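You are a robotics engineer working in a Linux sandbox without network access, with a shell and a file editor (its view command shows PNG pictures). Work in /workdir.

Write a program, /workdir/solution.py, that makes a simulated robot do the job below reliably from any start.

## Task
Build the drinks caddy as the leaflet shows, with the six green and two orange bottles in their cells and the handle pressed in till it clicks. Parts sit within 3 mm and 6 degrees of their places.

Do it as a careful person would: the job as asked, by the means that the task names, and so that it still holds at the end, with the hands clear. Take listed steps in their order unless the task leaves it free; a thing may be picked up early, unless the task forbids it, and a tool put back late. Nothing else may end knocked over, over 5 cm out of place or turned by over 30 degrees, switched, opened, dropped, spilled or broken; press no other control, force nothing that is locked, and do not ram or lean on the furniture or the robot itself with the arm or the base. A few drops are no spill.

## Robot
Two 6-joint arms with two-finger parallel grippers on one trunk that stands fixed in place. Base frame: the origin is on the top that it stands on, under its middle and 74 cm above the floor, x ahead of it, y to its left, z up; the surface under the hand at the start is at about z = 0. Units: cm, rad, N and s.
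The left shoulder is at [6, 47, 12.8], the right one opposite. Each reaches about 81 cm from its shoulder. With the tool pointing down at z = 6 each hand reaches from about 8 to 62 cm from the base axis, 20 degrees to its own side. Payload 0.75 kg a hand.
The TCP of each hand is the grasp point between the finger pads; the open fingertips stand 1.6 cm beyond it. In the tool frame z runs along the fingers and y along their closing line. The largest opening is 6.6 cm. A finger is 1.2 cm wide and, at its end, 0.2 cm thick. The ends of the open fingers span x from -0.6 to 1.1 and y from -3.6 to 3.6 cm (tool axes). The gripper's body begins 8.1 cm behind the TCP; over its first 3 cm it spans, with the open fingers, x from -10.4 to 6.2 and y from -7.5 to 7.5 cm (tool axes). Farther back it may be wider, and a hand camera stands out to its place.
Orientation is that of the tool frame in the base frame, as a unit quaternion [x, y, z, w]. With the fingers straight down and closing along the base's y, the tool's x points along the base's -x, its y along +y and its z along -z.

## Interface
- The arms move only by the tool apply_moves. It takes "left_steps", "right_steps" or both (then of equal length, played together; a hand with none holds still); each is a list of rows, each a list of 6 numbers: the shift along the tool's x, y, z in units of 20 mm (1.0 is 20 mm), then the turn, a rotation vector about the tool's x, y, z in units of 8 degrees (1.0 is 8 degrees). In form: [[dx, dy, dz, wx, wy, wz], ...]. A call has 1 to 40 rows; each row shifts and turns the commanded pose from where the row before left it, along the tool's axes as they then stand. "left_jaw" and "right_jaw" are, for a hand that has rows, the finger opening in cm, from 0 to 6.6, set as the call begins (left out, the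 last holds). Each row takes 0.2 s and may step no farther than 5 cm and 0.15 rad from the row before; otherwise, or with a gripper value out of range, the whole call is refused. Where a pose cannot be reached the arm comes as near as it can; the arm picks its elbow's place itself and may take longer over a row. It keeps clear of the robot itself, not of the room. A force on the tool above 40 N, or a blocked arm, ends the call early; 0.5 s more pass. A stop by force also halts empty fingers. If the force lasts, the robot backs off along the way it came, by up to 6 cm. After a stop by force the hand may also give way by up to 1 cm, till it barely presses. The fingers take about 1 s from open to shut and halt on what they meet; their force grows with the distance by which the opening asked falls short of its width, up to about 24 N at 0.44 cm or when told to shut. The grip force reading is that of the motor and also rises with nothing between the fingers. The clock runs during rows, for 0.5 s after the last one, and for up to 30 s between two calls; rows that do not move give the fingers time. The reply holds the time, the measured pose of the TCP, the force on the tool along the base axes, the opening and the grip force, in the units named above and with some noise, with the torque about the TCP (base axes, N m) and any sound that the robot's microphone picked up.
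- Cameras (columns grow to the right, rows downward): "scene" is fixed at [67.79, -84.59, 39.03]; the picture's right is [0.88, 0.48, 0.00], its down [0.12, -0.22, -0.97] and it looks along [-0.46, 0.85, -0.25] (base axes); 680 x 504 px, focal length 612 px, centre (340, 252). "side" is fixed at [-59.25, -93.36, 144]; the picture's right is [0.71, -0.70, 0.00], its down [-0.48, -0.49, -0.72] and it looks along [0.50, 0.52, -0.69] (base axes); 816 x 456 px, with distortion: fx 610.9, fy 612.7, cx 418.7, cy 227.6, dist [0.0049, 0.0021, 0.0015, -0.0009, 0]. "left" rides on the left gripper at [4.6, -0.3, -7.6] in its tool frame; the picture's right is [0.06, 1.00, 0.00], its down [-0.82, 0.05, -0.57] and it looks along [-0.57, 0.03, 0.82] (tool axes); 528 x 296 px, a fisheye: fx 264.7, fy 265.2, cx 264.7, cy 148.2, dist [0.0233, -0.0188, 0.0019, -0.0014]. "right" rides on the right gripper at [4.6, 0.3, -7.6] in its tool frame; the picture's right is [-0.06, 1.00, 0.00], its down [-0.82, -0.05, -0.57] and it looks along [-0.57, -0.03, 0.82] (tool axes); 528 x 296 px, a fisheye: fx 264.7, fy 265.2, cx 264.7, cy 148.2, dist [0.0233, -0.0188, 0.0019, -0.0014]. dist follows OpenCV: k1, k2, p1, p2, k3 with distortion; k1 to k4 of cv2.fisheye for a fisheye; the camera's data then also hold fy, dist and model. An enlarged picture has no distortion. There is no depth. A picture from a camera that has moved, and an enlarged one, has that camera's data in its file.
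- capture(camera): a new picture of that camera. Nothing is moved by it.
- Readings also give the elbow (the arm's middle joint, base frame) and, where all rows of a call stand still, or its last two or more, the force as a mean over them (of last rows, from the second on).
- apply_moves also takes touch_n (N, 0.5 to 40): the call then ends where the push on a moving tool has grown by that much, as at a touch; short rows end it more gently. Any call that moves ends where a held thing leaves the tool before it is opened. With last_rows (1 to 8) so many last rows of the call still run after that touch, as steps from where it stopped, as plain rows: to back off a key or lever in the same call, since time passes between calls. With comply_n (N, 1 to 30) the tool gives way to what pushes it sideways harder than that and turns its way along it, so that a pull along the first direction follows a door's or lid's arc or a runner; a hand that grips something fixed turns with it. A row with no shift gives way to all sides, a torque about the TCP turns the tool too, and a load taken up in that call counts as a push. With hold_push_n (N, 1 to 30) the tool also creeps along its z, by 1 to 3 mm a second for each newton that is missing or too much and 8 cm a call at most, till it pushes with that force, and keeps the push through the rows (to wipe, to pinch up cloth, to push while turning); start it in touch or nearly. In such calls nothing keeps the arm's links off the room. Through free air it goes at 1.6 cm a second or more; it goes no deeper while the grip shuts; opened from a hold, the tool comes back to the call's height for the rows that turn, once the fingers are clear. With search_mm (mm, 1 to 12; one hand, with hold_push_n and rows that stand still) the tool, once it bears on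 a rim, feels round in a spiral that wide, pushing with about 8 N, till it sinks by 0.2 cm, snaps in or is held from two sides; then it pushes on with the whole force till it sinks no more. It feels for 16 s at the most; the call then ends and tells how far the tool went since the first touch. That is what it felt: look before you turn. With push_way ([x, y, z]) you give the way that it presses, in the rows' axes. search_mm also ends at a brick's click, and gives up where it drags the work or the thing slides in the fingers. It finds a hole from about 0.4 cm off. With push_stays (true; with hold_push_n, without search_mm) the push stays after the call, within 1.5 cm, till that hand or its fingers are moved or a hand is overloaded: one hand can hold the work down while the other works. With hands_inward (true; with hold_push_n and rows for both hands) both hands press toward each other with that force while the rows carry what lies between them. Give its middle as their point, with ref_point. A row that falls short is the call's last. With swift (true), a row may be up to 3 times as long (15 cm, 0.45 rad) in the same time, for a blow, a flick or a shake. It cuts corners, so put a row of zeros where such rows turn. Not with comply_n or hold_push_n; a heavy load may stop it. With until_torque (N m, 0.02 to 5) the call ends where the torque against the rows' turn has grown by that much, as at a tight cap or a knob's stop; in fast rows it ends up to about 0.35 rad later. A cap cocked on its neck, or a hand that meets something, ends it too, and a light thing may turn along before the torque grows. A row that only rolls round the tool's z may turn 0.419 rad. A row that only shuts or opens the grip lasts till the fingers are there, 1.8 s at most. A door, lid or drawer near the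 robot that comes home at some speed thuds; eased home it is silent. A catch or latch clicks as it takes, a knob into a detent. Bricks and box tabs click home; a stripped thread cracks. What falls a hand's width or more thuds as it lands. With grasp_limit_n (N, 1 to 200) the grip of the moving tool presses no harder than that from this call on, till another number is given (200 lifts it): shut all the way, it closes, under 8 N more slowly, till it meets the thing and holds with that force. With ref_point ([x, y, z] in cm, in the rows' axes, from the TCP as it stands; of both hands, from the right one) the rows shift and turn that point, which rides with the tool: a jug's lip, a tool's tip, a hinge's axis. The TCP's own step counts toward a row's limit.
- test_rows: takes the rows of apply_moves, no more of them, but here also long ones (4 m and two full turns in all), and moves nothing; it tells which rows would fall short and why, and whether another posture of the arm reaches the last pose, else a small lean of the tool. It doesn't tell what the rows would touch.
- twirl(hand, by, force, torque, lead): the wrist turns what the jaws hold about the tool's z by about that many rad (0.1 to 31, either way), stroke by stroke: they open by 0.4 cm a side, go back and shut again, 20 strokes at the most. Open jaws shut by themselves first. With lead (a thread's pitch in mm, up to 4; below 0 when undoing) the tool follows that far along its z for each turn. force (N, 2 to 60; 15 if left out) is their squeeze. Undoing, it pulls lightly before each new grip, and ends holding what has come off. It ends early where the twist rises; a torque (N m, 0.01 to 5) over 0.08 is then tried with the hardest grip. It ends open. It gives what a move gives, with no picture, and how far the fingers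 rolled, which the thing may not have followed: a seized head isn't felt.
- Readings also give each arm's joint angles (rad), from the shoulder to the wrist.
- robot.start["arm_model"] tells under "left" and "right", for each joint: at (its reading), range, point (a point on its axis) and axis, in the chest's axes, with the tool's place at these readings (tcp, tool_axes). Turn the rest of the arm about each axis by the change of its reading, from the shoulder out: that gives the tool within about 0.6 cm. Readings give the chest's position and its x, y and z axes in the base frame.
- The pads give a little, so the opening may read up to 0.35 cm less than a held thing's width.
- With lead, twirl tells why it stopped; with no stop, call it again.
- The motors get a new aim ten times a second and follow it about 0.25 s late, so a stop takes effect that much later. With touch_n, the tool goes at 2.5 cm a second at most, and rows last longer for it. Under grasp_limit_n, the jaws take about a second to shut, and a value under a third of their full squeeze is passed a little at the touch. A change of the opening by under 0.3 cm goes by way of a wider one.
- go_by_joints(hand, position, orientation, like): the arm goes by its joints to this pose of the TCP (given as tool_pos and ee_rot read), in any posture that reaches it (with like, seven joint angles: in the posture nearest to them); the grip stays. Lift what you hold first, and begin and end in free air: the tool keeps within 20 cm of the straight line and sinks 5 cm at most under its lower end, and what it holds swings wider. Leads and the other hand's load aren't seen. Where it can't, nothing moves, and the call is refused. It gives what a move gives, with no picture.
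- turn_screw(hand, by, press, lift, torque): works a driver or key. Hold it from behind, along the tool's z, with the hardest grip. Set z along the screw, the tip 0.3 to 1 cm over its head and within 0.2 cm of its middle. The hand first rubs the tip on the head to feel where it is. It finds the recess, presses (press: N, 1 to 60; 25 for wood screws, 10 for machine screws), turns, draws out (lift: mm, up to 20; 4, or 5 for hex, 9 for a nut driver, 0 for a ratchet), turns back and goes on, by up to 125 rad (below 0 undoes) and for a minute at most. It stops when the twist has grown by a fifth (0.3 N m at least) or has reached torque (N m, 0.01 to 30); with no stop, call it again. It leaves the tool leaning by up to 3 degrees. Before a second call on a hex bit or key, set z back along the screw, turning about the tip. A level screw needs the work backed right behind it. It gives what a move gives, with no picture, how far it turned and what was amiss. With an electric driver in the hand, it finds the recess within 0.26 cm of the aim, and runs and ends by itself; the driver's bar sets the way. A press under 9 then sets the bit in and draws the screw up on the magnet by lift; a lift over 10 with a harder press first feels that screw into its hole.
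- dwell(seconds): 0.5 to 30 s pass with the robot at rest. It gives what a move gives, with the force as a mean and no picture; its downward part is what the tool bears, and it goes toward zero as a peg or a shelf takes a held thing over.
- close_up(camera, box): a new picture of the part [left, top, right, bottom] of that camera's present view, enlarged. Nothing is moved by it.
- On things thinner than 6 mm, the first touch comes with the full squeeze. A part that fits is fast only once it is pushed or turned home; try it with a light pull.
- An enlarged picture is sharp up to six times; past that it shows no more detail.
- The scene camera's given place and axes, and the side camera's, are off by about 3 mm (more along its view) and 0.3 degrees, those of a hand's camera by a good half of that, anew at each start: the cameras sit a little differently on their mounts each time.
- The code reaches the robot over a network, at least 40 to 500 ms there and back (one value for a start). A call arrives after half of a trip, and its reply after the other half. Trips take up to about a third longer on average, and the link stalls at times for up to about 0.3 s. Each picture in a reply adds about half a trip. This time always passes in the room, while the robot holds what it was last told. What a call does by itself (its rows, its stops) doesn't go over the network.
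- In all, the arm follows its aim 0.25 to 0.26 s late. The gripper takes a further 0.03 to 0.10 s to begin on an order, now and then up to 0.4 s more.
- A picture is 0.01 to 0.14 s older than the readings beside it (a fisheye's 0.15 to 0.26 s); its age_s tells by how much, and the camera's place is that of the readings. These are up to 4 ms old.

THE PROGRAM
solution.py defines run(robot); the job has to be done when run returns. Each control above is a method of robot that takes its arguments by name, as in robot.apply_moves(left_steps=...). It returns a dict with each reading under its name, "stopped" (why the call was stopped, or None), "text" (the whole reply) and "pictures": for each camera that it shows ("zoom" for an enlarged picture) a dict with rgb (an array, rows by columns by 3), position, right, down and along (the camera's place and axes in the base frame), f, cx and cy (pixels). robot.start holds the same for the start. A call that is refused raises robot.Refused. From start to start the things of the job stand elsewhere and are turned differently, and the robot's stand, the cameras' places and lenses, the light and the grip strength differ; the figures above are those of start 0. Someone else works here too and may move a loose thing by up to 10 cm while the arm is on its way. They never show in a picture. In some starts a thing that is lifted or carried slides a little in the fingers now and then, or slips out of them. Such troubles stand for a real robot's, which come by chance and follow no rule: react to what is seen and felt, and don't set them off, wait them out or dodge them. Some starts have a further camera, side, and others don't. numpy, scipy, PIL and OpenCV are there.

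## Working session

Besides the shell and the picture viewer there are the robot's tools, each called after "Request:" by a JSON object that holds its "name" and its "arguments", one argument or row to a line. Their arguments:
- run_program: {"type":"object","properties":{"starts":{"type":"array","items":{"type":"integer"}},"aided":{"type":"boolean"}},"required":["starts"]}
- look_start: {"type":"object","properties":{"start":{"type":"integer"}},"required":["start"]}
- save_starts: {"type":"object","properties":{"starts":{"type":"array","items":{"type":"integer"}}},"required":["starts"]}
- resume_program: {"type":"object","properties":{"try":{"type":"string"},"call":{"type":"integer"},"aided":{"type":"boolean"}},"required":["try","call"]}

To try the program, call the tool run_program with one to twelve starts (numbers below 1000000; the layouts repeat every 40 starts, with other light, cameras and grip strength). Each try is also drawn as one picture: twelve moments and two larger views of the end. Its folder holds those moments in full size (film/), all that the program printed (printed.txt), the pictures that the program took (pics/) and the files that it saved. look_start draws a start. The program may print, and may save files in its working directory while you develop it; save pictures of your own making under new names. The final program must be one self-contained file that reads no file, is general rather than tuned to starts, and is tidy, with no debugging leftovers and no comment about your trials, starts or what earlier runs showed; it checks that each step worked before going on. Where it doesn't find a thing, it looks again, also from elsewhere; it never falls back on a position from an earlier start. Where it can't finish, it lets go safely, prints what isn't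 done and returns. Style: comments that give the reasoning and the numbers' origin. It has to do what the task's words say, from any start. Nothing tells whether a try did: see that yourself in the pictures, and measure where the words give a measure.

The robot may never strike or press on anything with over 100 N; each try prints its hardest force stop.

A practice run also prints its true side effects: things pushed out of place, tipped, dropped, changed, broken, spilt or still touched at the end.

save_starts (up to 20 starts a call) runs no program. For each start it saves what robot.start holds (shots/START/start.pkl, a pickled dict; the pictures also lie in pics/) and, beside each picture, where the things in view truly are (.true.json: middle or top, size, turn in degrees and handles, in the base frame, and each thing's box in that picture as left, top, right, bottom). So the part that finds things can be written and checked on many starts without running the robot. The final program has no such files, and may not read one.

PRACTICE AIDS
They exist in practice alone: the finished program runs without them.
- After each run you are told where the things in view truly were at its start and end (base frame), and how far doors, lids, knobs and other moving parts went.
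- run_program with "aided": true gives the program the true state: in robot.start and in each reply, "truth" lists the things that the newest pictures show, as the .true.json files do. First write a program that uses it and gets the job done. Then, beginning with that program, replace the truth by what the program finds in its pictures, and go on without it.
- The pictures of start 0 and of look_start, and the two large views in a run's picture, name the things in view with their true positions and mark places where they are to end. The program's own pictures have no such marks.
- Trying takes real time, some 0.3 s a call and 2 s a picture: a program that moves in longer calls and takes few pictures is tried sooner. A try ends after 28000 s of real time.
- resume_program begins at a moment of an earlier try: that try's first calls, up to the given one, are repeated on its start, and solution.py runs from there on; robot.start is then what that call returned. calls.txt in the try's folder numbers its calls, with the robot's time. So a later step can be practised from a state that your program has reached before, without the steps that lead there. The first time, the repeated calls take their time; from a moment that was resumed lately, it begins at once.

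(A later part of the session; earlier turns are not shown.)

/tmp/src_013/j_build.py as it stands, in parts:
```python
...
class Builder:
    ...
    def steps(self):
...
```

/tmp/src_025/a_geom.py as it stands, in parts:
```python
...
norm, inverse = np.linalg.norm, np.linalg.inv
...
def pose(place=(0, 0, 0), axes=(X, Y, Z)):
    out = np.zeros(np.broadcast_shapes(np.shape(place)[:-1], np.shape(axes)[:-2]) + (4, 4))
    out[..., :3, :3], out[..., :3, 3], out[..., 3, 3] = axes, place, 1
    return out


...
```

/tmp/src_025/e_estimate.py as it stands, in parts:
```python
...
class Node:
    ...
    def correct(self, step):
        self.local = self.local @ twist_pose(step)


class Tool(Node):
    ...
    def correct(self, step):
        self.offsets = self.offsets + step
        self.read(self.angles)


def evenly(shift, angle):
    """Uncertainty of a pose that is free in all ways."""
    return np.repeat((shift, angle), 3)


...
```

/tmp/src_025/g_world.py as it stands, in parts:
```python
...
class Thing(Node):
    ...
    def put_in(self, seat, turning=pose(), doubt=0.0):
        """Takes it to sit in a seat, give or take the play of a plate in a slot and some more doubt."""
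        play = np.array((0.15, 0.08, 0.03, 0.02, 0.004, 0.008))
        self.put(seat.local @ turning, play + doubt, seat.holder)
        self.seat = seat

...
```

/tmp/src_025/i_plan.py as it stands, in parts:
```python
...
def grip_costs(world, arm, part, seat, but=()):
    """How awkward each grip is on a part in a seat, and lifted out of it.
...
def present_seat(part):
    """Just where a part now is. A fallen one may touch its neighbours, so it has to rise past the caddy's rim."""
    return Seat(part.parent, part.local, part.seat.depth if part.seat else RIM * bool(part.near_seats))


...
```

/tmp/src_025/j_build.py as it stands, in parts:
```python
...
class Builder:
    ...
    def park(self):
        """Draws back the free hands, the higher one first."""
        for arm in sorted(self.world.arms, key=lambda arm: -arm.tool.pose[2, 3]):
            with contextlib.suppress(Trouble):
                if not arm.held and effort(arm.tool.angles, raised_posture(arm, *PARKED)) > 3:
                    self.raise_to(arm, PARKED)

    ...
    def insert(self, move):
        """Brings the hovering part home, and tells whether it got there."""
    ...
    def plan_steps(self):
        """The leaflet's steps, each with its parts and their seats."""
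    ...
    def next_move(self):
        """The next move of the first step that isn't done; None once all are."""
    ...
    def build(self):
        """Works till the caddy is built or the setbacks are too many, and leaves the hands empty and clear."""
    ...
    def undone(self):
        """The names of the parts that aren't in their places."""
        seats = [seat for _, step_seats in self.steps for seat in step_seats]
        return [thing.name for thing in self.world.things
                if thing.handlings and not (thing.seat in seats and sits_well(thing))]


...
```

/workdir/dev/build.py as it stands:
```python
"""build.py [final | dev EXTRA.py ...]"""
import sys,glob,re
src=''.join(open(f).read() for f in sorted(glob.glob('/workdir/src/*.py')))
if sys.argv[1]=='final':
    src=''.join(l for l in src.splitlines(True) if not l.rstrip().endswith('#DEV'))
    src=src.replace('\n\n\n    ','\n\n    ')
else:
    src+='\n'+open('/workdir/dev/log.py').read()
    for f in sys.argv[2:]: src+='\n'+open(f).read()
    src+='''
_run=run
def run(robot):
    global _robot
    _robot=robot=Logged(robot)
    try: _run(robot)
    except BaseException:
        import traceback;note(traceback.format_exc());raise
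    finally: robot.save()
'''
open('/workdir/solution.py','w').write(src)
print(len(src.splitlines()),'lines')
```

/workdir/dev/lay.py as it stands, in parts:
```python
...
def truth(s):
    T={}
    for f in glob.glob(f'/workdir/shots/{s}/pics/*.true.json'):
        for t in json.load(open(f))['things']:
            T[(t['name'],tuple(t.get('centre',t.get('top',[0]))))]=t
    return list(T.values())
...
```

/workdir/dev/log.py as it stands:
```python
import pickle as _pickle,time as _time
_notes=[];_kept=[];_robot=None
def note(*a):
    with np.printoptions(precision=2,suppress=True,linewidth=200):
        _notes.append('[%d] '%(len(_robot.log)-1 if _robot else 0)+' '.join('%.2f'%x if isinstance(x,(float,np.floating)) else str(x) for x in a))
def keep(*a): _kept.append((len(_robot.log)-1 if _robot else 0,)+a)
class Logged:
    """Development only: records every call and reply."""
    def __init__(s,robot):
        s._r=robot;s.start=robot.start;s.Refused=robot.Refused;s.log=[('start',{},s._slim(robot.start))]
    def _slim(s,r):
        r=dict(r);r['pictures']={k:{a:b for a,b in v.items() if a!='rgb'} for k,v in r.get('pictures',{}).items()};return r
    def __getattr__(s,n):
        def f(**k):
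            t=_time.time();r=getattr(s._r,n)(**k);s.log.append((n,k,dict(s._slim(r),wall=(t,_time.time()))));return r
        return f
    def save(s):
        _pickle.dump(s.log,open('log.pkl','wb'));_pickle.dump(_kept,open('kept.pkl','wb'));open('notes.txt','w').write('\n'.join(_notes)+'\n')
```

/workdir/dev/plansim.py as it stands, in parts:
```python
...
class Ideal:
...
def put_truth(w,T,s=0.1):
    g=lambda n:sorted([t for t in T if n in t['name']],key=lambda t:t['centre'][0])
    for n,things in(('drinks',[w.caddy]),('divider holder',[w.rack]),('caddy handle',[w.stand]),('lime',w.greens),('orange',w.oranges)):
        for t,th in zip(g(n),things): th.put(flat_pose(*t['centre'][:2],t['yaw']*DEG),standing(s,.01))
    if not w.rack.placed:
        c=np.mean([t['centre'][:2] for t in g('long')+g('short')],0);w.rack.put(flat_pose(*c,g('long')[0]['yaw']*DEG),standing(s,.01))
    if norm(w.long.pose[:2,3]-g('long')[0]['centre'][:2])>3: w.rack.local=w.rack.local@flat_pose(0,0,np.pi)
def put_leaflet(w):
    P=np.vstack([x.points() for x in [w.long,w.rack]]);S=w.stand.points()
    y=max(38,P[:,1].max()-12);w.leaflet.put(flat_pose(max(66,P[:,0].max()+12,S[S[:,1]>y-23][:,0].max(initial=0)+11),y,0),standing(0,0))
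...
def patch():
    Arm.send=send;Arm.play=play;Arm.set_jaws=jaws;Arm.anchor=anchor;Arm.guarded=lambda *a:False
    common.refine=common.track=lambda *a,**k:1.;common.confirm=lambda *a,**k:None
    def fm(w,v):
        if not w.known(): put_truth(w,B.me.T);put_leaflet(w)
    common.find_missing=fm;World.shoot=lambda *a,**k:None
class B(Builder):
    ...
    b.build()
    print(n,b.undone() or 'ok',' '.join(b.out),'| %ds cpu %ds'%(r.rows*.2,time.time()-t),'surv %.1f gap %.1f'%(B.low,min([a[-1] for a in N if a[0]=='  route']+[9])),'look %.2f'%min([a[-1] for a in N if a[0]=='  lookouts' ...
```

```bash
cd /workdir && ls runs | tail -4; d=$(ls -d runs/*025*292* runs/*025*/*292* 2>/dev/null | head -1); echo $d; ls $d | head -20; cat $d/printed.txt | head; wc -l $d/calls.txt; ls shots | tr '\n' ' '; cat dev/lay.py dev/common.py; cat src/d_arm.py
```

```text
025_start303
025_start306
025_start311
025_start316
runs/025_start292
calls.txt
film
film.png
pics
printed.txt
solution.py
Setback: no arm can bring the green bottle to its place
Setback: no arm can bring the green bottle to its place
Setback: no arm can bring the green bottle to its place
Setback: no arm can bring the green bottle to its place
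Setback: no arm can bring the green bottle to its place
Setback: no arm can bring the green bottle to its place
Setback: no arm can bring the green bottle to its place
Not in place: handle, green bottle, green bottle, orange bottle, orange bottle
381 runs/025_start292/calls.txt
0 1 10 11 12 13 14 15 16 17 18 19 2 20 21 22 23 24 25 26 27 28 29 3 30 31 32 33 34 35 36 37 38 39 4 5 6 7 8 9 import json,glob,pickle,numpy as np
def truth(s):
    T={}
    for f in glob.glob(f'/workdir/shots/{s}/pics/*.true.json'):
        for t in json.load(open(f))['things']:
            T[(t['name'],tuple(t.get('centre',t.get('top',[0]))))]=t
    return list(T.values())
if __name__=='__main__':
  for s in range(40):
    T=truth(s); d=pickle.load(open(f'shots/{s}/start.pkl','rb'))
    print(s,list(d['pictures']),d['pictures']['scene']['position'],d['pictures']['scene']['f'],d['pictures']['scene']['rgb'].shape,d['pictures']['left']['rgb'].shape,d['pictures']['left']['f'],d['pictures']['left'].get('model'),d['chest position'],d['arm_model']['left']['point'][1])
    for t in sorted(T,key=lambda t:t['name']):
        if 'bottle' in t['name']: continue
        print('    ',t['name'],t['centre'],t['size'],t['yaw'],{k:v for k,v in t.items() if k not in('name','centre','size','yaw','box','tilt')})
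    print('    ',[(t['name'][0],t['centre'][:2]) for t in T if 'bottle' in t['name']],set(tuple(t['size']) for t in T if 'bottle' in t['name']))
import sys,os,glob,json,pickle,time
sys.path.insert(0,'/workdir/dev')
for _f in sorted(glob.glob('/workdir/src/*.py')): exec(compile(open(_f).read(),_f,'exec'))
def note(*a): pass
def keep(*a): pass
from mont import mont
np.set_printoptions(precision=2,suppress=True,linewidth=170)
def load_run(d):
    L=pickle.load(open(d+'/log.pkl','rb'));fs=sorted(glob.glob(d+'/pics/*.png'),key=lambda f:int(os.path.basename(f).split('_')[0]))
    for c,p in L[0][2]['pictures'].items(): p['file']=f'{d}/pics/000_{c}.png'
    fs=[f for f in fs if not os.path.basename(f).startswith('000_')];k=0
    for n,a,r in L[1:]:
        for c,p in r['pictures'].items():
            if k<len(fs):
                assert fs[k].endswith(c+'.png'),(fs[k],c);p['file']=fs[k]
            k+=1
    return L
def with_rgb(p):
    p=dict(p);p['rgb']=np.ascontiguousarray(cv2.imread(p['file'])[...,::-1]);return p
def cam_pose(p):
    U,_,V=np.linalg.svd(np.c_[p['right'],p['down'],p['along']]);return pose(p['position'],U@V)
nothing=lambda P:np.zeros(len(P),bool)
def draw(im,lens,shape,placed,hidden=nothing,col=(255,0,255),k=1):
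    t=Trace(lens,shape,placed,hidden,4.0)
    for p in t.pixels: cv2.circle(im,tuple(np.rint(((p+.5)*k-.5)*16).astype(int)),8,col,-1,cv2.LINE_AA,4)


# --------------------------------------------------------------------------
# The arms' kinematics and bulk
# --------------------------------------------------------------------------

class Kinematics:
    """A waist, a shoulder, an elbow and a ball wrist (roll, pitch, roll), taken from the arm model.

    Places count from the shoulder. Angles are those of the readings without the
    unused third one, with the left arm's mirrored joints counted like the right's.
    """

    USED = [0, 1, 3, 4, 5, 6]

    def __init__(self, model, chest):
        points = np.array(model["point"])[self.USED] + chest
        self.shoulder = points[1]
        self.upper, self.fore = norm(points[2] - points[1]), norm(points[4] - points[2])
        self.hand = norm(np.array(model["tcp"]) + chest - points[4])
        mirror = np.sign(model["axis"][0][2])
        self.signs = np.array([mirror, 1, 1, mirror, 1, mirror])
        at = self.angles(model["at"])
        upper = turn(-at[0] * Z) @ (points[2] - points[1])
        self.crook = np.arctan2(upper[0], upper[2]) - at[1]     # the elbow sits ahead of the upper arm
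        self.limits = np.array(model["range"])[self.USED]
        # The robot won't quite straighten its elbow, and the rolls of a straight wrist would spin.
        self.limits[2, 0], self.limits[4, 0] = self.crook + 0.2, 0.2

    def angles(self, reading):
        return np.array(reading)[self.USED] * self.signs

    def slack(self, angles):
        """How far the nearest joint limit is; below 0, the angles are out of reach."""
        # The wrist has to stay ahead of the waist's axis, or the waist would flip round.
        ahead = self.upper * np.sin(angles[..., 1] + self.crook) + self.fore * np.sin(angles[..., 1] + angles[..., 2])
        return np.minimum(np.minimum(angles - self.limits[:, 0], self.limits[:, 1] - angles).min(-1), (ahead - 5) / 15)

    def solve(self, tool):
        """Joint angles for a tool pose, or for each of many."""
        wrist = tool[..., :3, 3] - self.hand * tool[..., :3, 2]
        span = norm(wrist, axis=-1)
        waist, line = np.arctan2(wrist[..., 1], wrist[..., 0]), np.arccos(wrist[..., 2] / span)
        gap = self.upper ** 2 - self.fore ** 2
        upper = line - np.arccos(np.clip((span ** 2 + gap) / (2 * self.upper * span), -1, 1))
        fore = line + np.arccos(np.clip((span ** 2 - gap) / (2 * self.fore * span), -1, 1))
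        bend = turn_about(Y, -fore) @ turn_about(Z, -waist) @ tool[..., :3, :3]
        return np.stack([waist, upper - self.crook, fore - upper + self.crook,
                         np.arctan2(bend[..., 1, 2], bend[..., 0, 2]), np.arccos(np.clip(bend[..., 2, 2], -1, 1)),
                         np.arctan2(bend[..., 2, 1], -bend[..., 2, 0])], axis=-1)

    def chain(self, angles):
        """The tool's pose, a point on each joint's axis, and the axes."""
        lengths = (0, self.upper, self.fore, 0, self.hand, 0)
        angles = angles + np.array([0, self.crook, -self.crook, 0, 0, 0])
        frame, place, points, axes = np.eye(3), np.zeros_like(angles[..., :3]), [], []
        for angle, axis, length in zip(angles.T, (Z, Y, Y, Z, Y, Z), lengths):
            frame = frame @ turn_about(axis, angle)
            points.append(place)
            axes.append(frame @ axis)
            place = place + length * frame[..., 2]
        return pose(place, frame), np.array(points), np.array(axes)

    def jacobian(self, angles):
        """The tool's twist, in its own axes, for each joint's turn."""
        tool, points, axes = self.chain(angles)
        return np.c_[np.cross(axes, tool[:3, 3] - points) @ tool[:3, :3], axes @ tool[:3, :3]].T


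# The gripper as balls (x, y, z, radius) in the tool frame, measured in pictures.
FINGER_BALLS = np.array([           # y counts from the finger's inner face
    (-0.1, 0.15, 1.3, 0.35), (0.5, 0.15, 1.3, 0.35), (-0.4, 0.35, 0.5, 0.5), (0.55, 0.4, 0.5, 0.55),
    (-0.6, 0.65, -0.6, 0.75), (0.65, 0.7, -0.6, 0.8), (-0.9, 1.0, -2.0, 1.1), (0.7, 1.15, -2.0, 1.1),
    (-1.2, 1.4, -3.7, 1.4), (0.95, 1.6, -3.7, 1.4), (-1.5, 1.6, -5.6, 1.7), (1.2, 1.9, -5.4, 1.7)])
TIP_CORNERS = ((-0.35, 0, 1.6), (0.85, 0, 1.6))
HAND_BALLS = np.array(
    [(-0.5, y, -8.9, 2.3) for y in (-6, -3, 0, 3, 6)]                           # the fingers' rail
    + [(5.05, 0, -8.6, 1.7), (3.0, 0, -10.0, 1.8), (-1.7, 0, -12.0, 3.8),       # camera, its bracket, motor
       (-7.2, 0, -12.6, 2.9), (-10.0, 0, -12.0, 3.0),                           # second camera
       (0, 0, -16.3, 4.0), (0, 0, -20.0, 4.2)])                                 # wrist
LINK_RADII = [3.8] * 6 + [4.6] + [3.2] * 4 + [4.0]      # forearm to elbow, upper arm to its corner


def hand_balls(opening):
    finger = FINGER_BALLS + (0, opening / 2, 0, 0)
    return np.vstack([finger, finger * (1, -1, 1, 1), HAND_BALLS])
```

Request:
{"name": "save_starts", "arguments": {
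  "starts": [292]
}}

```text
shots/292: start.pkl, pics/000_scene.true.json, pics/000_right.true.json, pics/000_left.true.json, pics/000_side.true.json
```

```bash
cd /workdir && cat src/e_estimate.py | sed -n 1,120p; sed -n 1,75p src/f_motion.py; export OMP_NUM_THREADS=1; python3 dev/plansim.py 292 & python3 dev/plansim.py 12; wait
```

```text
# --------------------------------------------------------------------------
# One Kalman filter holds everything uncertain: where the things are, where
# the cameras sit, and how the arms differ from their readings. Every outline
# matched in a picture thus also calibrates the arm that carries the camera.
# --------------------------------------------------------------------------

class Estimator:
    """The joint covariance of all nodes, six errors to each."""

    def __init__(self):
        self.nodes, self.covariance = [], np.zeros((0, 0))

    def enrol(self, node):
        self.nodes.append(node)
        self.covariance = np.pad(self.covariance, (0, 6))
        return slice(6 * len(self.nodes) - 6, 6 * len(self.nodes))

    def snapshot(self):
        return self.covariance.copy(), [dict(vars(node)) for node in self.nodes]

    def restore(self, snapshot):
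        self.covariance = snapshot[0].copy()
        for node, state in zip(self.nodes, snapshot[1]):
            vars(node).update(state)

    def relation(self, viewer, node):
        """A node's pose in a viewer's frame, that pose's Jacobian and its covariance."""
        placed = inverse(viewer.pose) @ node.pose
        jacobian = node.jacobian() - adjoint(inverse(placed)) @ viewer.jacobian()
        return placed, jacobian, jacobian @ self.covariance @ jacobian.T

    def update(self, viewer, node, match):
        """Takes in a match; iterated, since the first corrections are some degrees."""
        done = np.zeros(len(self.covariance))
        for _ in range(3):
            placed, jacobian, spread = self.relation(viewer, node)
            gap = twist_of(inverse(match.placed) @ placed) - jacobian @ done
            gain = self.covariance @ jacobian.T @ inverse(np.eye(6) + match.information @ spread)
            step = gain @ (match.pull - match.information @ gap) - done
            for other in self.nodes:
                other.correct(step[other.slot])
            done += step
        left = self.covariance - gain @ match.information @ jacobian @ self.covariance
        self.covariance = (left + left.T) / 2


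class Node:
    """A pose relative to a parent; its error is a twist in its own axes."""

    known = True

    def __init__(self, estimator, local, sigma, parent=None):
        self.estimator, self.slot = estimator, estimator.enrol(self)
        self.reset(local, sigma, parent)

    def reset(self, local, sigma, parent=None):
        self.local, self.parent = local, parent
        self.estimator.covariance[self.slot] = self.estimator.covariance[:, self.slot] = 0
        self.loosen(sigma)

    def loosen(self, sigma):
        """Makes the pose less certain."""
        self.estimator.covariance[self.slot, self.slot] += np.diag(np.square(sigma))

    @property
    def pose(self):
        return self.parent.pose @ self.local if self.parent else self.local

    def jacobian(self):
        """How the pose's twist depends on the filter's state."""
        if self.parent:
            out = adjoint(inverse(self.local)) @ self.parent.jacobian()
        else:
            out = np.zeros((6, len(self.estimator.covariance)))
        out[:, self.slot] = self.own_jacobian()
        return out

    def own_jacobian(self):
        return np.eye(6)

    def correct(self, step):
        self.local = self.local @ twist_pose(step)


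class Tool(Node):
    """The tool's true pose; its six errors are the offsets of the joints from their readings."""

    def __init__(self, estimator, kinematics):
        # The tool lies 2 to 6 degrees off its reading, mostly through the wrist.
        shoulder = Node(estimator, pose(kinematics.shoulder), evenly(0.25, 0.005))
        super().__init__(estimator, None, (0.015, 0.012, 0.012, 0.045, 0.04, 0.05), shoulder)
        self.kinematics, self.angles, self.offsets = kinematics, np.zeros(6), np.zeros(6)

    def read(self, angles):
        self.angles = angles
        self.local = self.kinematics.chain(angles + self.offsets)[0]

    def own_jacobian(self):
        return self.kinematics.jacobian(self.angles + self.offsets)

    def correct(self, step):
        self.offsets = self.offsets + step
        self.read(self.angles)


def evenly(shift, angle):
    """Uncertainty of a pose that is free in all ways."""
    return np.repeat((shift, angle), 3)


def standing(shift, yaw):
    """Uncertainty of a thing that stands on a level top."""
    return np.array((shift, shift, 0.02, 0.002, 0.002, yaw))


def gripped(shift, swing):
    """Uncertainty of a thing between flat pads that close along its y."""
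    return np.array((shift, 0.04, shift, 0.008, swing, 0.008))


# --------------------------------------------------------------------------
# Moving an arm
# --------------------------------------------------------------------------

OPEN = 6.6                      # the fingers' largest opening
BACK_OFF = pose(-6.5 * Z)       # where the tool stands before a grip and after letting go
# How far each joint stays behind its command, fitted to readings: through friction, and through
# weight for each cm of the hand's lever about it. The shoulder's friction grows with its load.
FRICTION_LAG = np.array([0.0045, 0.0, 0.0065, 0.0025, 0.0025, 0.003])
SAG = np.array([0, 4.4, 3.0, 6.0, 4.0, 0]) * 1e-4
SAG_A_KILO = np.array([0, 4.0, 2.0, 14.0, 10.0, 0]) * 1e-4
LAG_A_SAG = np.array([0, 0.52, 0.05, 0, 0, 0])
JOINT_SLACK = 0.05              # room kept to the joint limits, for that lag and for sag
BRISK, CAREFUL, SLOW = 3.5, 1.2, 0.4        # cm a row at the fastest point of a move


class Trouble(Exception):
    """A step did not work out."""


class Arm:
    """One arm, moved by the true poses of its tool."""

    def __init__(self, robot, side, estimator):
        self.robot, self.side = robot, side
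        self.kinematics = Kinematics(robot.start["arm_model"][side], np.array(robot.start["chest position"]))
        self.tool = Tool(estimator, self.kinematics)
        self.other = self.held = None
        self.hold = Node(estimator, pose(), evenly(0, 0), self.tool)    # how the held thing has slid
        self.read(robot.start)
        self.opening = OPEN
        self.command, self.anchored = self.tool.angles, False
        self.clicked = False
        self.bias = np.zeros(6)         # command less reading, beyond the expected sag and friction
        self.lead = np.zeros(6)         # which way each joint last turned

    def read(self, reply):
        # The tool's pose is read more finely than the joints are.
        self.tool.read(self.kinematics.solve(pose(reply[self.side + "_tool_pos"] - self.kinematics.shoulder,
                                                  Rotation.from_quat(reply[self.side + "_ee_rot"]).as_matrix())))
        self.width = reply[self.side + "_width"]
        self.force = np.array(reply[self.side + "_ft_force"])

    def solve(self, tools):
        """The readings at which the tool truly has these poses."""
        return self.kinematics.solve(inverse(self.tool.parent.pose) @ tools) - self.tool.offsets

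    def reaches(self, angles, spare=0.0):
        return self.kinematics.slack(angles) > JOINT_SLACK + spare

    def balls(self, angles=None, opening=None, load=None):
        """The arm as balls, for each row of angles; load is more balls, in the tool frame."""
        angles = np.atleast_2d(self.tool.angles if angles is None else angles)
        tool, points, axes = self.kinematics.chain(angles + self.tool.offsets)
        hand = hand_balls(self.width if opening is None else opening)
        hand = hand if load is None else np.vstack([hand, load])
        elbow, wrist = points[2][:, None], points[4][:, None]
        corner = 0.96 * elbow - self.kinematics.crook * np.cross(axes[1][:, None], elbow)
        share = np.arange(1, 8)[:, None] / 7
        centres = np.hstack([apply(tool, hand[:, :3]), wrist + share * (elbow - wrist), share[2:] * corner])
        radii = np.r_[hand[:, 3], LINK_RADII]
        return np.dstack([apply(self.tool.parent.pose, centres), np.broadcast_to(radii, centres.shape[:2])])

    def take_hold(self, part, grip, slid=pose()):
        """From now on the part rides with the tool."""
        self.hold.reset(slid, evenly(0.15, 0.04) if part.lying else gripped(0.15, 0.02), self.tool)
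        part.put(inverse(grip), evenly(0, 0), self.hold)
        self.held = part

    def load(self):
        """The held thing's balls in the tool frame."""
        if self.held:
            return moved_balls(self.hold.local @ self.held.local, self.held.shape.balls)
292 ok lL0:0 sL10:1 sL10:1 sL-10:0 gR50:7 gR40:3 gR40:4 gR20:2 gR30:2 gR30:3 oR30:3 oL50:5 hL-50:8 | 792s cpu 38s surv 3.1 gap 1.1 look -0.12
12 ok lL0:0 sL10:1 sL10:1 sL-10:0 gR50:7 gR40:3 gR40:4 gR20:2 gR30:2 gR30:3 oR30:3 oL50:5 hL-50:8 | 814s cpu 38s surv 3.1 gap 1.1 look -0.21
```

```bash
cd /workdir && cat > dev/stress.py <<'E'
"""plansim with random joint offsets: stress.py [-v] LAYOUT:SEED ... ; seeds of 1000 and more also jitter the layout."""
from plansim import *
import plansim,copy
patch()
def jitter(T,rng):
    T=copy.deepcopy(T)
    for t in T:
        if 'drinks' in t['name']:
            t['centre'][0]+=rng.uniform(-1.5,1.5);t['centre'][1]+=rng.uniform(-1.5,1.5);t['yaw']+=rng.uniform(-6,6)
        if 'bottle' in t['name'] or 'caddy handle' in t['name']:
            t['centre'][0]+=rng.uniform(-1,1);t['centre'][1]+=rng.uniform(-1,1)
    return T
def setup(n,seed):
    rng=np.random.default_rng([n,seed])
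    r=Ideal(n);b=B.me=B(r);b.T=truth(n);b.out=[];B.true=None;B.low=9
    if seed>=1000: b.T=jitter(b.T,rng)
    for a in b.world.arms:
        if seed: a.tool.correct(rng.normal(size=6)*(0.015,0.012,0.012,0.045,0.04,0.05));a.tool.parent.correct(rng.normal(size=6)*evenly(.25,.005))
    return r,b
if __name__=='__main__':
  for a in [a for a in sys.argv[1:] if a!='-v']:
    n,seed=map(int,a.split(':'));t=time.time()
    N=[];common.note=print if '-v' in sys.argv else lambda *a:N.append(a)
    r,b=setup(n,seed);b.build()
    print(a,b.undone() or 'ok',' '.join(b.out),'| %ds cpu %ds'%(r.rows*.2,time.time()-t),flush=True)
E
export OMP_NUM_THREADS=1; for s in $(seq 1 14); do echo 292:$s; done | xargs -P2 -n7 python3 dev/stress.py 2>&1 | uniq | cut -c1-200
```

```text
292:1 ok lL0:0 sL10:1 sL10:1 sL-10:0 gR40:3 gR50:8 gR40:4 gR40:2 gR20:2 gR30:2 oR40:6 oR30:3 hL-50:8 | 836s cpu 39s
292:8 ok lL0:0 sL10:1 sL10:1 sL-10:0 gR50:7 gR40:3 gR40:4 gR30:2 gR20:2 gR40:2 oR30:4 oL50:5 hL40:8 | 820s cpu 40s
292:9 ok lL0:0 sL10:1 sL10:1 sL-10:0 gR50:8 gR40:3 gR40:4 gR20:2 gR30:2 gR40:3 oR30:4 oL50:6 hL-50:8 | 801s cpu 37s
292:2 ok lL0:0 sL10:1 sL10:1 sL-10:0 gR50:7 gR40:3 gR40:4 gR40:2 gR30:2 gR30:2 oR30:3 oL40:6 hL-50:8 | 820s cpu 38s
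292:10 ok lL10:1 sL10:1 sL10:1 sL-10:0 gR50:7 gR40:4 gR40:4 gR20:2 gR30:2 gR30:3 oR30:3 oL50:5 hL-50:8 | 831s cpu 43s
292:3 ok lL10:1 sL10:1 sL10:1 sL10:1 gR50:8 gR40:4 gR40:3 gR40:2 gR20:2 gR30:2 oR40:6 oR30:3 hL-50:8 | 828s cpu 43s
292:4 ok lL0:0 sL10:1 sL10:1 sL-10:0 gR50:8 gR40:3 gR40:4 gR40:2 gR20:2 gR30:2 oR30:3 oL50:5 hL-50:8 | 821s cpu 41s
292:11 ok lL0:0 sL10:1 sL10:1 sL-10:0 gR50:8 gR40:3 gR40:4 gR40:2 gR20:2 gR30:2 oR30:4 oL50:5 hL-50:8 | 819s cpu 46s
292:5 ok lL0:0 sL10:1 sL10:1 sL-10:0 gR50:8 gR40:4 gR40:4 gR30:2 gR20:2 gR40:2 oR30:3 oL50:5 hL-50:8 | 813s cpu 40s
292:12 ok lL0:0 sL10:1 sL10:1 sL-10:0 gR40:3 gR50:7 gR50:4 gR40:2 gR20:2 gR30:2 oR40:5 oR30:3 hL-50:8 | 840s cpu 44s
292:6 ok lL0:0 sL10:1 sL-10:0 sL-10:0 gR40:3 gR40:4 gR50:6 gR30:2 gR20:2 gR30:3 oR30:4 oL50:5 hL40:8 | 788s cpu 35s
292:13 ok lL0:0 sL10:1 sL10:1 sL-10:0 gR50:7 gR40:3 gR40:3 gR20:2 gR30:2 gR40:3 oR50:6 oR30:3 hL-50:8 | 803s cpu 42s
292:7 ok lL10:1 sL10:1 sL10:1 sL-10:0 gR50:7 gR40:4 gR40:4 gR20:2 gR30:2 gR30:3 oR30:3 oL50:6 hL-50:8 | 821s cpu 42s
292:14 ok lL10:1 sL10:1 sL10:1 sL10:1 gR50:8 gR40:3 gR40:4 gR40:2 gR20:2 gR30:2 oR30:3 oL50:6 hL-50:8 | 808s cpu 41s
```

```bash
cd /workdir && cat > /tmp/rep.py <<'E'
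import sys;sys.path.insert(0,'/workdir/dev')
from stress import *
for seed in range(0,6):
    r,b=setup(292,seed);w=b.world
    put_truth(w,b.T);put_leaflet(w);b.park();b.steps=b.plan_steps()
    for parts,seats in b.steps[:2]:
        for p,s in zip(parts,seats): p.put_in(s,pose())
    parts,seats=b.steps[2]
    if seed==0: print([p.pose[:2,3] for p in parts],[s.pose[:2,3] for s in seats],[s.pose[:2,3] for s in b.steps[3][1]], w.stand.pose[:2,3], w.rack.pose[:2,3],[a.kinematics.shoulder for a in w.arms])
    loose=[p for p in parts if min(norm(p.pose[:2,3]-q) for q in ((68.1,-17.4),(59.1,-22)))<1]
    free=[s for s in seats if min(norm(s.pose[:2,3]-q) for q in ((22.3,11.8),(28.6,10.5)))<1]
    for p,s in zip([p for p in parts if p not in loose],[s for s in seats if s not in free]): p.put_in(s,pose())
    print('seed',seed)
    for a in w.arms:
        for p in loose: print(' take',a.side,p.pose[:2,3],grip_costs(w,a,p,present_seat(p))[0].round(1))
        for s in free: print(' leave',a.side,s.pose[:2,3],grip_costs(w,a,loose[0],s)[0].round(1))
    try: m=b.next_move();print(m.arm.side,m.cost,m.seat.pose[:2,3])
    except Trouble as e: print(e)
    if seed==1: break
E
python3 /tmp/rep.py; tail -30 runs/025_start292/calls.txt | cut -c1-140 | head -12
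```

```text
[array([ 22.9, -32.7]), array([ 32.7, -27.2]), array([ 51.2, -19.3]), array([ 59.1, -22. ]), array([ 59.3, -40.5]), array([ 68.1, -17.4])] [array([14.74,  6.77]), array([16.08, 13.03]), array([21.  ,  5.44]), array([22.34, 11.7 ]), array([27.26,  4.1 ]), array([28.6 , 10.36])] [array([33.52,  2.77]), array([34.86,  9.03])] [50.1  3.2] [45.4 37.5] [array([ 6.  , 47.  , 12.81]), array([  6.  , -47.  ,  12.81])]
seed 0
 take left [ 59.1 -22. ] [inf inf inf inf inf inf inf inf inf inf inf]
 take left [ 68.1 -17.4] [inf inf inf inf inf inf inf inf inf inf inf]
 leave left [22.34 11.7 ] [0.4 0.4 0.7 0.  0.1 0.4 0.5 0.6 0.6 0.7 0.8]
 leave left [28.6  10.36] [0.4 0.9 0.7 0.7 0.  0.  0.4 0.5 0.6 0.7 0.7]
 take right [ 59.1 -22. ] [2.5 inf inf inf 2.1 1.4 0.7 0.5 0.6 0.7 0.7]
 take right [ 68.1 -17.4] [inf inf inf inf inf inf 8.  3.7 5.7 inf inf]
 leave right [22.34 11.7 ] [inf inf inf inf inf 4.9 3.2 7.4 inf inf inf]
 leave right [28.6  10.36] [inf inf inf inf inf 4.3 2.7 6.7 inf inf inf]
right 5.145246409451238 [28.6  10.36]
seed 1
 take left [ 59.1 -22. ] [inf inf inf inf inf inf inf inf inf inf inf]
 take left [ 68.1 -17.4] [inf inf inf inf inf inf inf inf inf inf inf]
 leave left [22.34 11.7 ] [0.3 0.3 0.7 0.1 0.2 0.4 0.5 0.5 0.6 0.7 0.7]
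 leave left [28.6  10.36] [0.4 0.9 0.7 0.7 0.  0.  0.4 0.5 0.6 0.7 0.7]
 take right [ 59.1 -22. ] [2.5 inf inf inf 2.1 1.4 0.8 1.2 0.6 0.7 0.8]
 take right [ 68.1 -17.4] [inf inf inf inf inf inf 8.5 3.8 5.7 inf inf]
 leave right [22.34 11.7 ] [inf inf inf inf inf 4.5 3.3 7.9 inf inf inf]
 leave right [28.6  10.36] [inf inf inf inf inf 4.  2.6 6.7 inf inf inf]
right 5.2399999946858316 [28.6  10.36]
352 733.8 s capture
353 733.9 s capture
354 740.8 s apply_moves
355 740.9 s capture
356 744.2 s apply_moves
357 744.3 s capture
358 747.9 s apply_moves
359 748.0 s capture
360 752.5 s apply_moves
361 752.5 s capture
362 760.0 s apply_moves
363 760.1 s capture
```

View /workdir/runs/025_start292/film.png

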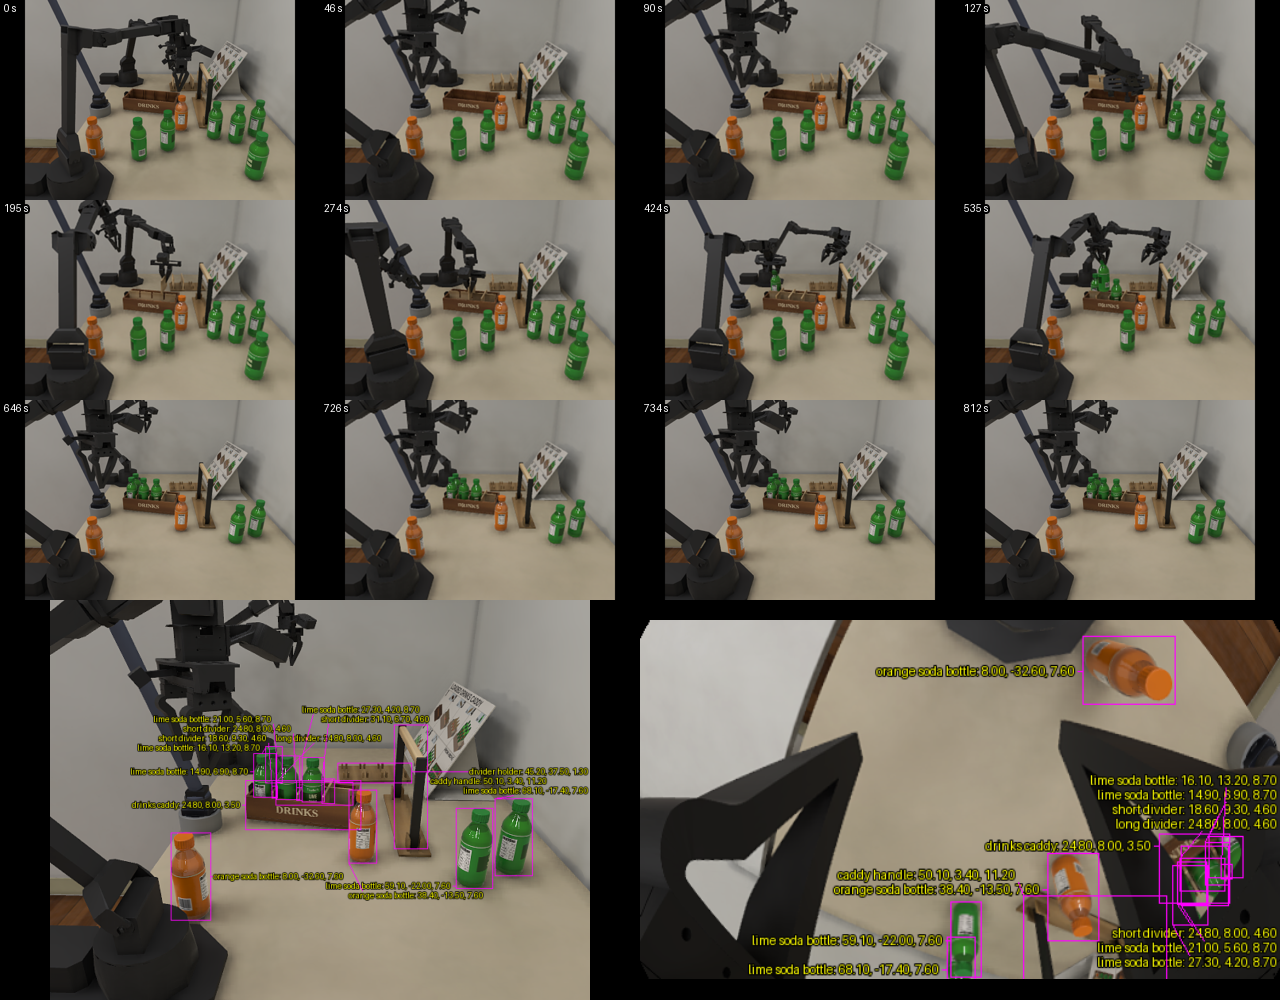

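```bash
cd /workdir && python3 dev/build.py dev && cat src/g_world.py | sed -n 1,175p
```

```text
2405 lines


# --------------------------------------------------------------------------
# The world as the robot knows it: things, cameras and what is in the way
# --------------------------------------------------------------------------

# The robot's own fixed parts as balls: the two arm bases, and the mast that leans back between them.
FIXED_BALLS = np.array([(6, y, z, r) for y in (-47, 47) for z, r in ((1, 9.0), (11, 4.5))]
                       + [(0, 0, 2, 6.0), (-0.5, 0, 8, 4.0)]
                       + [(-0.27 * (z - 6), 0, z, 3.0) for z in range(13, 80, 5)])


class Seat:
    """A place for a part: a pose in a holder, or on the table, and how deep the part goes in there."""

    def __init__(self, holder, local, depth):
        self.holder, self.local, self.depth = holder, local, depth

    @property
    def pose(self):
        return self.holder.pose @ self.local if self.holder else self.local


class Thing(Node):
    """Something on the table; those that have handlings are the parts to be moved."""

    def __init__(self, estimator, name, shape, handlings):
        super().__init__(estimator, pose(), evenly(0, 0))
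        self.name, self.shape, self.handlings = name, shape, handlings
        self.placed, self.lying = False, False
        self.seat = self.home = None                    # where it sits, and where it sat at first
        self.near_seats = []                            # where it may have dropped in, once it has slipped
        self.shunned = collections.defaultdict(float)   # for each way of taking it, what its grips cost extra

    @property
    def known(self):
        return self.placed and (not self.parent or self.parent.known)

    @property
    def handling(self):
        return self.handlings[int(self.lying)]

    def resting(self, shift, angle):
        """Its uncertainty after a nudge."""
        return standing(shift, angle) if self.pose[2, 2] > 0.99 else evenly(shift, angle)

    def put(self, local, sigma, parent=None):
        self.reset(local, sigma, parent)
        self.placed, self.seat = True, None

    def put_in(self, seat, turning=pose(), doubt=0.0):
        """Takes it to sit in a seat, give or take the play of a plate in a slot and some more doubt."""
        play = np.array((0.15, 0.08, 0.03, 0.02, 0.004, 0.008))
        self.put(seat.local @ turning, play + doubt, seat.holder)
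        self.seat = seat

    def lose(self, near_seats):
        """Its last pose is kept only as a hint for the search."""
        self.put(self.pose, evenly(0, 0))
        self.placed, self.near_seats = False, near_seats

    def points(self):
        return apply(self.pose, self.shape.balls[:, :3])

    def overlaps(self, points):
        """Whether a good share of the points lie within its bounds."""
        return (np.abs(apply(inverse(self.pose), points) - self.shape.middle) < self.shape.half).all(1).mean() > 0.25


def camera_pose(picture):
    axes = Rotation.from_matrix(np.c_[picture["right"], picture["down"], picture["along"]])
    return pose(picture["position"], axes.as_matrix())


class Camera(Node):
    """A camera that is fixed in the room, or rides on an arm."""

    def __init__(self, estimator, name, picture, arm):
        self.name, self.arm, self.lens = name, arm, Lens(picture)
        self.table_tints = []
        # The uncertainties are those stated for the cameras' mounts.
        if arm:
            super().__init__(estimator, inverse(arm.tool.pose) @ camera_pose(picture), evenly(0.15, 0.004), arm.tool)
        else:
            super().__init__(estimator, camera_pose(picture), (0.35, 0.35, 0.8, 0.006, 0.006, 0.006))

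    def learn_tint(self, picture):
        """Notes the table's tint: that of the lightest spots where the table lies between the arms."""
        spots = np.array(list(itertools.product(range(10, 50, 2), range(-46, 48, 2), [0])))
        pixels = self.lens.project(apply(inverse(camera_pose(picture)), spots))
        pixels = pixels[self.lens.shows(pixels)]
        if len(pixels):
            rgb = sample(cv2.blur(np.float32(picture["rgb"]), (3, 3)), pixels[None])[0]
            self.table_tints.append(tints(rgb[rgb.sum(1) >= 0.8 * np.percentile(rgb.sum(1), 90)]))


class View(Picture):
    """A picture, with how the arms stood when it was taken."""

    def __init__(self, picture, camera, postures):
        super().__init__(picture, np.median(np.vstack(camera.table_tints), axis=0))
        self.camera, self.postures = camera, postures


class World:
    """The arms, cameras and things; the parts are first looked for in their holders."""

    def __init__(self, robot):
        self.robot, self.estimator = robot, Estimator()
        self.arms = [Arm(robot, side, self.estimator) for side in ("left", "right")]
        self.arms[0].other, self.arms[1].other = self.arms[::-1]
        sides = {arm.side: arm for arm in self.arms}
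        self.cameras = {name: Camera(self.estimator, name, picture, sides.get(name))
                        for name, picture in robot.start["pictures"].items()}
        self.fixed_cameras = [camera for camera in self.cameras.values() if not camera.arm]
        self.things = []
        self.caddy = self.add("caddy", caddy_shape())
        self.rack = self.add("divider holder", rack_shape())
        self.stand = self.add("handle holder", stand_shape())
        self.handle = self.add("handle", handle_shape(), HANDLE_HANDLINGS)
        self.long = self.add("long divider", divider_shape(LONG_HALF, (-PITCH, 0, PITCH), True), LONG_HANDLINGS)
        self.shorts = [self.add("short divider", divider_shape(SHORT_HALF, (0,), False), SHORT_HANDLINGS)
                       for _ in range(3)]
        self.greens = [self.add("green bottle", BottleShape("green"), BOTTLE_HANDLINGS) for _ in range(6)]
        self.oranges = [self.add("orange bottle", BottleShape("orange"), BOTTLE_HANDLINGS) for _ in range(2)]
        self.bottles = self.greens + self.oranges
        self.leaflet = self.add("leaflet", leaflet_shape())
        homes = [Seat(self.stand, pose(BOARD * Z), CHEEK_TOP - BOARD)]
        homes += [Seat(self.rack, pose((0, y, BOARD)), PEG_TOP - BOARD) for y in RACK_PLACES]
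        for part, home in zip([self.handle, self.long] + self.shorts, homes):
            part.put_in(home)
            part.home = home

    def add(self, name, shape, handlings=()):
        self.things.append(Thing(self.estimator, name, shape, handlings))
        return self.things[-1]

    def known(self, but=()):
        return [thing for thing in self.things if thing.known and thing not in but]

    def missing(self):
        return [thing for thing in self.things if not thing.known and thing is not self.leaflet]

    def free_standing(self):
        return [thing for thing in self.known([self.leaflet]) if not thing.parent]

    def contents(self, holder):
        return [thing for thing in self.things if holder and thing.parent is holder and thing.placed]

    def robot_balls(self):
        """All of the robot that can hide something, with the gaps from each shoulder up filled in."""
        balls = [FIXED_BALLS]
        for arm in self.arms:
            own, shoulder = arm.balls()[0], arm.kinematics.shoulder
            balls += [own, np.c_[np.linspace(shoulder, own[-1, :3], 12), [5.2, 4.6, 4.0] + [3.2] * 9]]
        return np.vstack(balls)

    def gaps(self, balls, more_balls, but=(), floor=True):
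        """Each ball's distance from the table, the walls, the things and some other balls."""
        centres, radii = balls[..., :3].reshape(-1, 3), balls[..., 3].ravel()
        things = self.known(but)
        # Walls stand close behind the table's far and left edges, so the room is
        # taken to end with the leaflet, the outermost thing, or just past the left arm's base.
        corner = np.maximum((72, 61), self.leaflet.points().max(0)[:2] + 1)
        others = np.vstack([FIXED_BALLS, more_balls])
        gaps = np.minimum(np.minimum(centres[:, 2] if floor else np.inf, (corner - centres[:, :2]).min(1)),
                          (cdist(centres, others[:, :3]) - others[:, 3]).min(1))
        for thing in things:
            local = apply(inverse(thing.pose), centres)
            near = (np.abs(local - thing.shape.middle) - thing.shape.half).max(1) < radii + 5
            gaps[near] = np.minimum(gaps[near], thing.shape.distance(local[near]))
        return np.minimum(gaps - radii, 5).reshape(balls.shape[:-1])

    def bears(self, thing):
        """Whether a thing could have come to rest as it is: not in the air, sunk into something, or on its head."""
```

Request:
{"name": "run_program", "arguments": {
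  "starts": [292]
}}

```text
start 292: the program ran to its end; ended at 801 s after 379 calls; force stops 0; side effects: none; picture: runs/027_start292/film.png
truly, at the start (base frame, cm): drinks caddy middle [24.8, 7.9, 3.5], turned -12.0 degrees; long divider middle [54.4, 37.9, 4.3], turned -87.0 degrees; short divider middle [36.4, 37.1, 4.3], turned -87.0 degrees; short divider middle [42.4, 37.4, 4.3], turned -87.0 degrees; short divider middle [48.4, 37.6, 4.3], turned -87.0 degrees; lime soda bottle middle [68.1, -17.4, 7.6], turned 88.0 degrees; lime soda bottle middle [22.9, -32.7, 7.6], turned -103.0 degrees; lime soda bottle middle [59.3, -40.5, 7.6], turned -69.0 degrees; orange soda bottle middle [8.0, -32.6, 7.6], turned -144.0 degrees; lime soda bottle middle [32.7, -27.2, 7.6], turned 103.0 degrees; lime soda bottle middle [51.2, -19.3, 7.6], turned 91.0 degrees; lime soda bottle middle [59.1, -22.0, 7.6], turned 70.0 degrees; orange soda bottle middle [38.4, -13.5, 7.6], turned 131.0 degrees; caddy handle middle [50.1, 3.2, 11.2], turned -90.0 degrees; handle holder middle [50.1, 3.2, 2.0], turned -90.0 degrees; divider holder middle [45.4, 37.5, 1.3], turned -87.0 degrees
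truly, at the end (base frame, cm): drinks caddy middle [24.8, 8.0, 3.5], turned -12.0 degrees; long divider middle [24.8, 8.0, 4.6], turned -12.0 degrees; short divider middle [18.6, 9.3, 4.6], turned -102.0 degrees; short divider middle [24.9, 8.0, 4.6], turned -102.0 degrees; short divider middle [31.1, 6.7, 4.6], turned -102.0 degrees; lime soda bottle middle [68.1, -17.4, 7.6], turned 88.0 degrees; lime soda bottle middle [21.1, 5.7, 8.7], turned -92.0 degrees; lime soda bottle middle [27.5, 4.2, 8.7], turned 2.0 degrees; orange soda bottle middle [8.0, -32.6, 7.6], turned -144.0 degrees; lime soda bottle middle [14.9, 6.8, 8.7], turned 114.0 degrees; lime soda bottle middle [16.0, 13.3, 8.7], turned 117.0 degrees; lime soda bottle middle [59.1, -22.0, 7.6], turned 70.0 degrees; orange soda bottle middle [38.4, -13.5, 7.6], turned 131.0 degrees; caddy handle middle [50.1, 3.9, 11.2], turned -90.0 degrees; divider holder middle [45.1, 37.5, 1.3], turned -88.0 degrees
Setback: no arm can bring the green bottle to its place
Setback: no arm can bring the green bottle to its place
Setback: no arm can bring the green bottle to its place
Setback: no arm can bring the green bottle to its place
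Setback: no arm can bring the green bottle to its place
Setback: no arm can bring the green bottle to its place
Setback: no arm can bring the green bottle to its place
Not in place: handle, green bottle, green bottle, orange bottle, orange bottle
```

```bash
cd /workdir && ls runs/027_start292; cat dev/build.py | head -40; grep -n "costs\|MOVE" runs/027_start292/notes.txt | cut -c1-170 | sed -n 9,19p
```

```text
calls.txt
film
film.png
kept.pkl
log.pkl
notes.txt
pics
printed.txt
solution.py
"""build.py [final | dev EXTRA.py ...]"""
import sys,glob,re
src=''.join(open(f).read() for f in sorted(glob.glob('/workdir/src/*.py')))
if sys.argv[1]=='final':
    src=''.join(l for l in src.splitlines(True) if not l.rstrip().endswith('#DEV'))
    src=src.replace('\n\n\n    ','\n\n    ')
else:
    src+='\n'+open('/workdir/dev/log.py').read()
    for f in sys.argv[2:]: src+='\n'+open(f).read()
    src+='''
_run=run
def run(robot):
    global _robot
    _robot=robot=Logged(robot)
    try: _run(robot)
    except BaseException:
        import traceback;note(traceback.format_exc());raise
    finally: robot.save()
'''
open('/workdir/solution.py','w').write(src)
print(len(src.splitlines()),'lines')
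261:[161] costs [1.89 1.81  inf  inf 2.07 2.16] [1.81 2.71 1.85 2.75 1.81 2.74]
262:[161] MOVE green bottle right 2.80 [ 51.21 -19.59] [16.23 12.91] [ 0.    0.   14.43] [ 0.64  0.   -0.77] False
317:[197] costs [1.89 1.82  inf  inf 2.07] [1.82 1.85 2.91 1.82 2.73]
318:[197] MOVE green bottle right 2.07 [ 59.24 -40.85] [27.4   3.95] [ 0.    0.   14.43] [ 0.64  0.   -0.77] False
375:[232] costs [1.89 1.82  inf  inf] [1.82 1.97 3.3  4.62]
376:[232] MOVE green bottle right 1.99 [ 22.77 -32.94] [21.14  5.27] [ 0.    0.   14.55] [ 0.34  0.   -0.94] False
434:[270] costs [1.96  inf  inf] [1.96 4.66 4.6 ]
435:[270] MOVE green bottle right 1.96 [ 32.61 -27.46] [14.87  6.61] [ 0.   0.  14.5] [ 0.5   0.   -0.87] False
487:[304] costs [inf inf] [inf inf]
503:[311] costs [inf inf] [inf inf]
517:[315] costs [inf inf] [inf inf]
```

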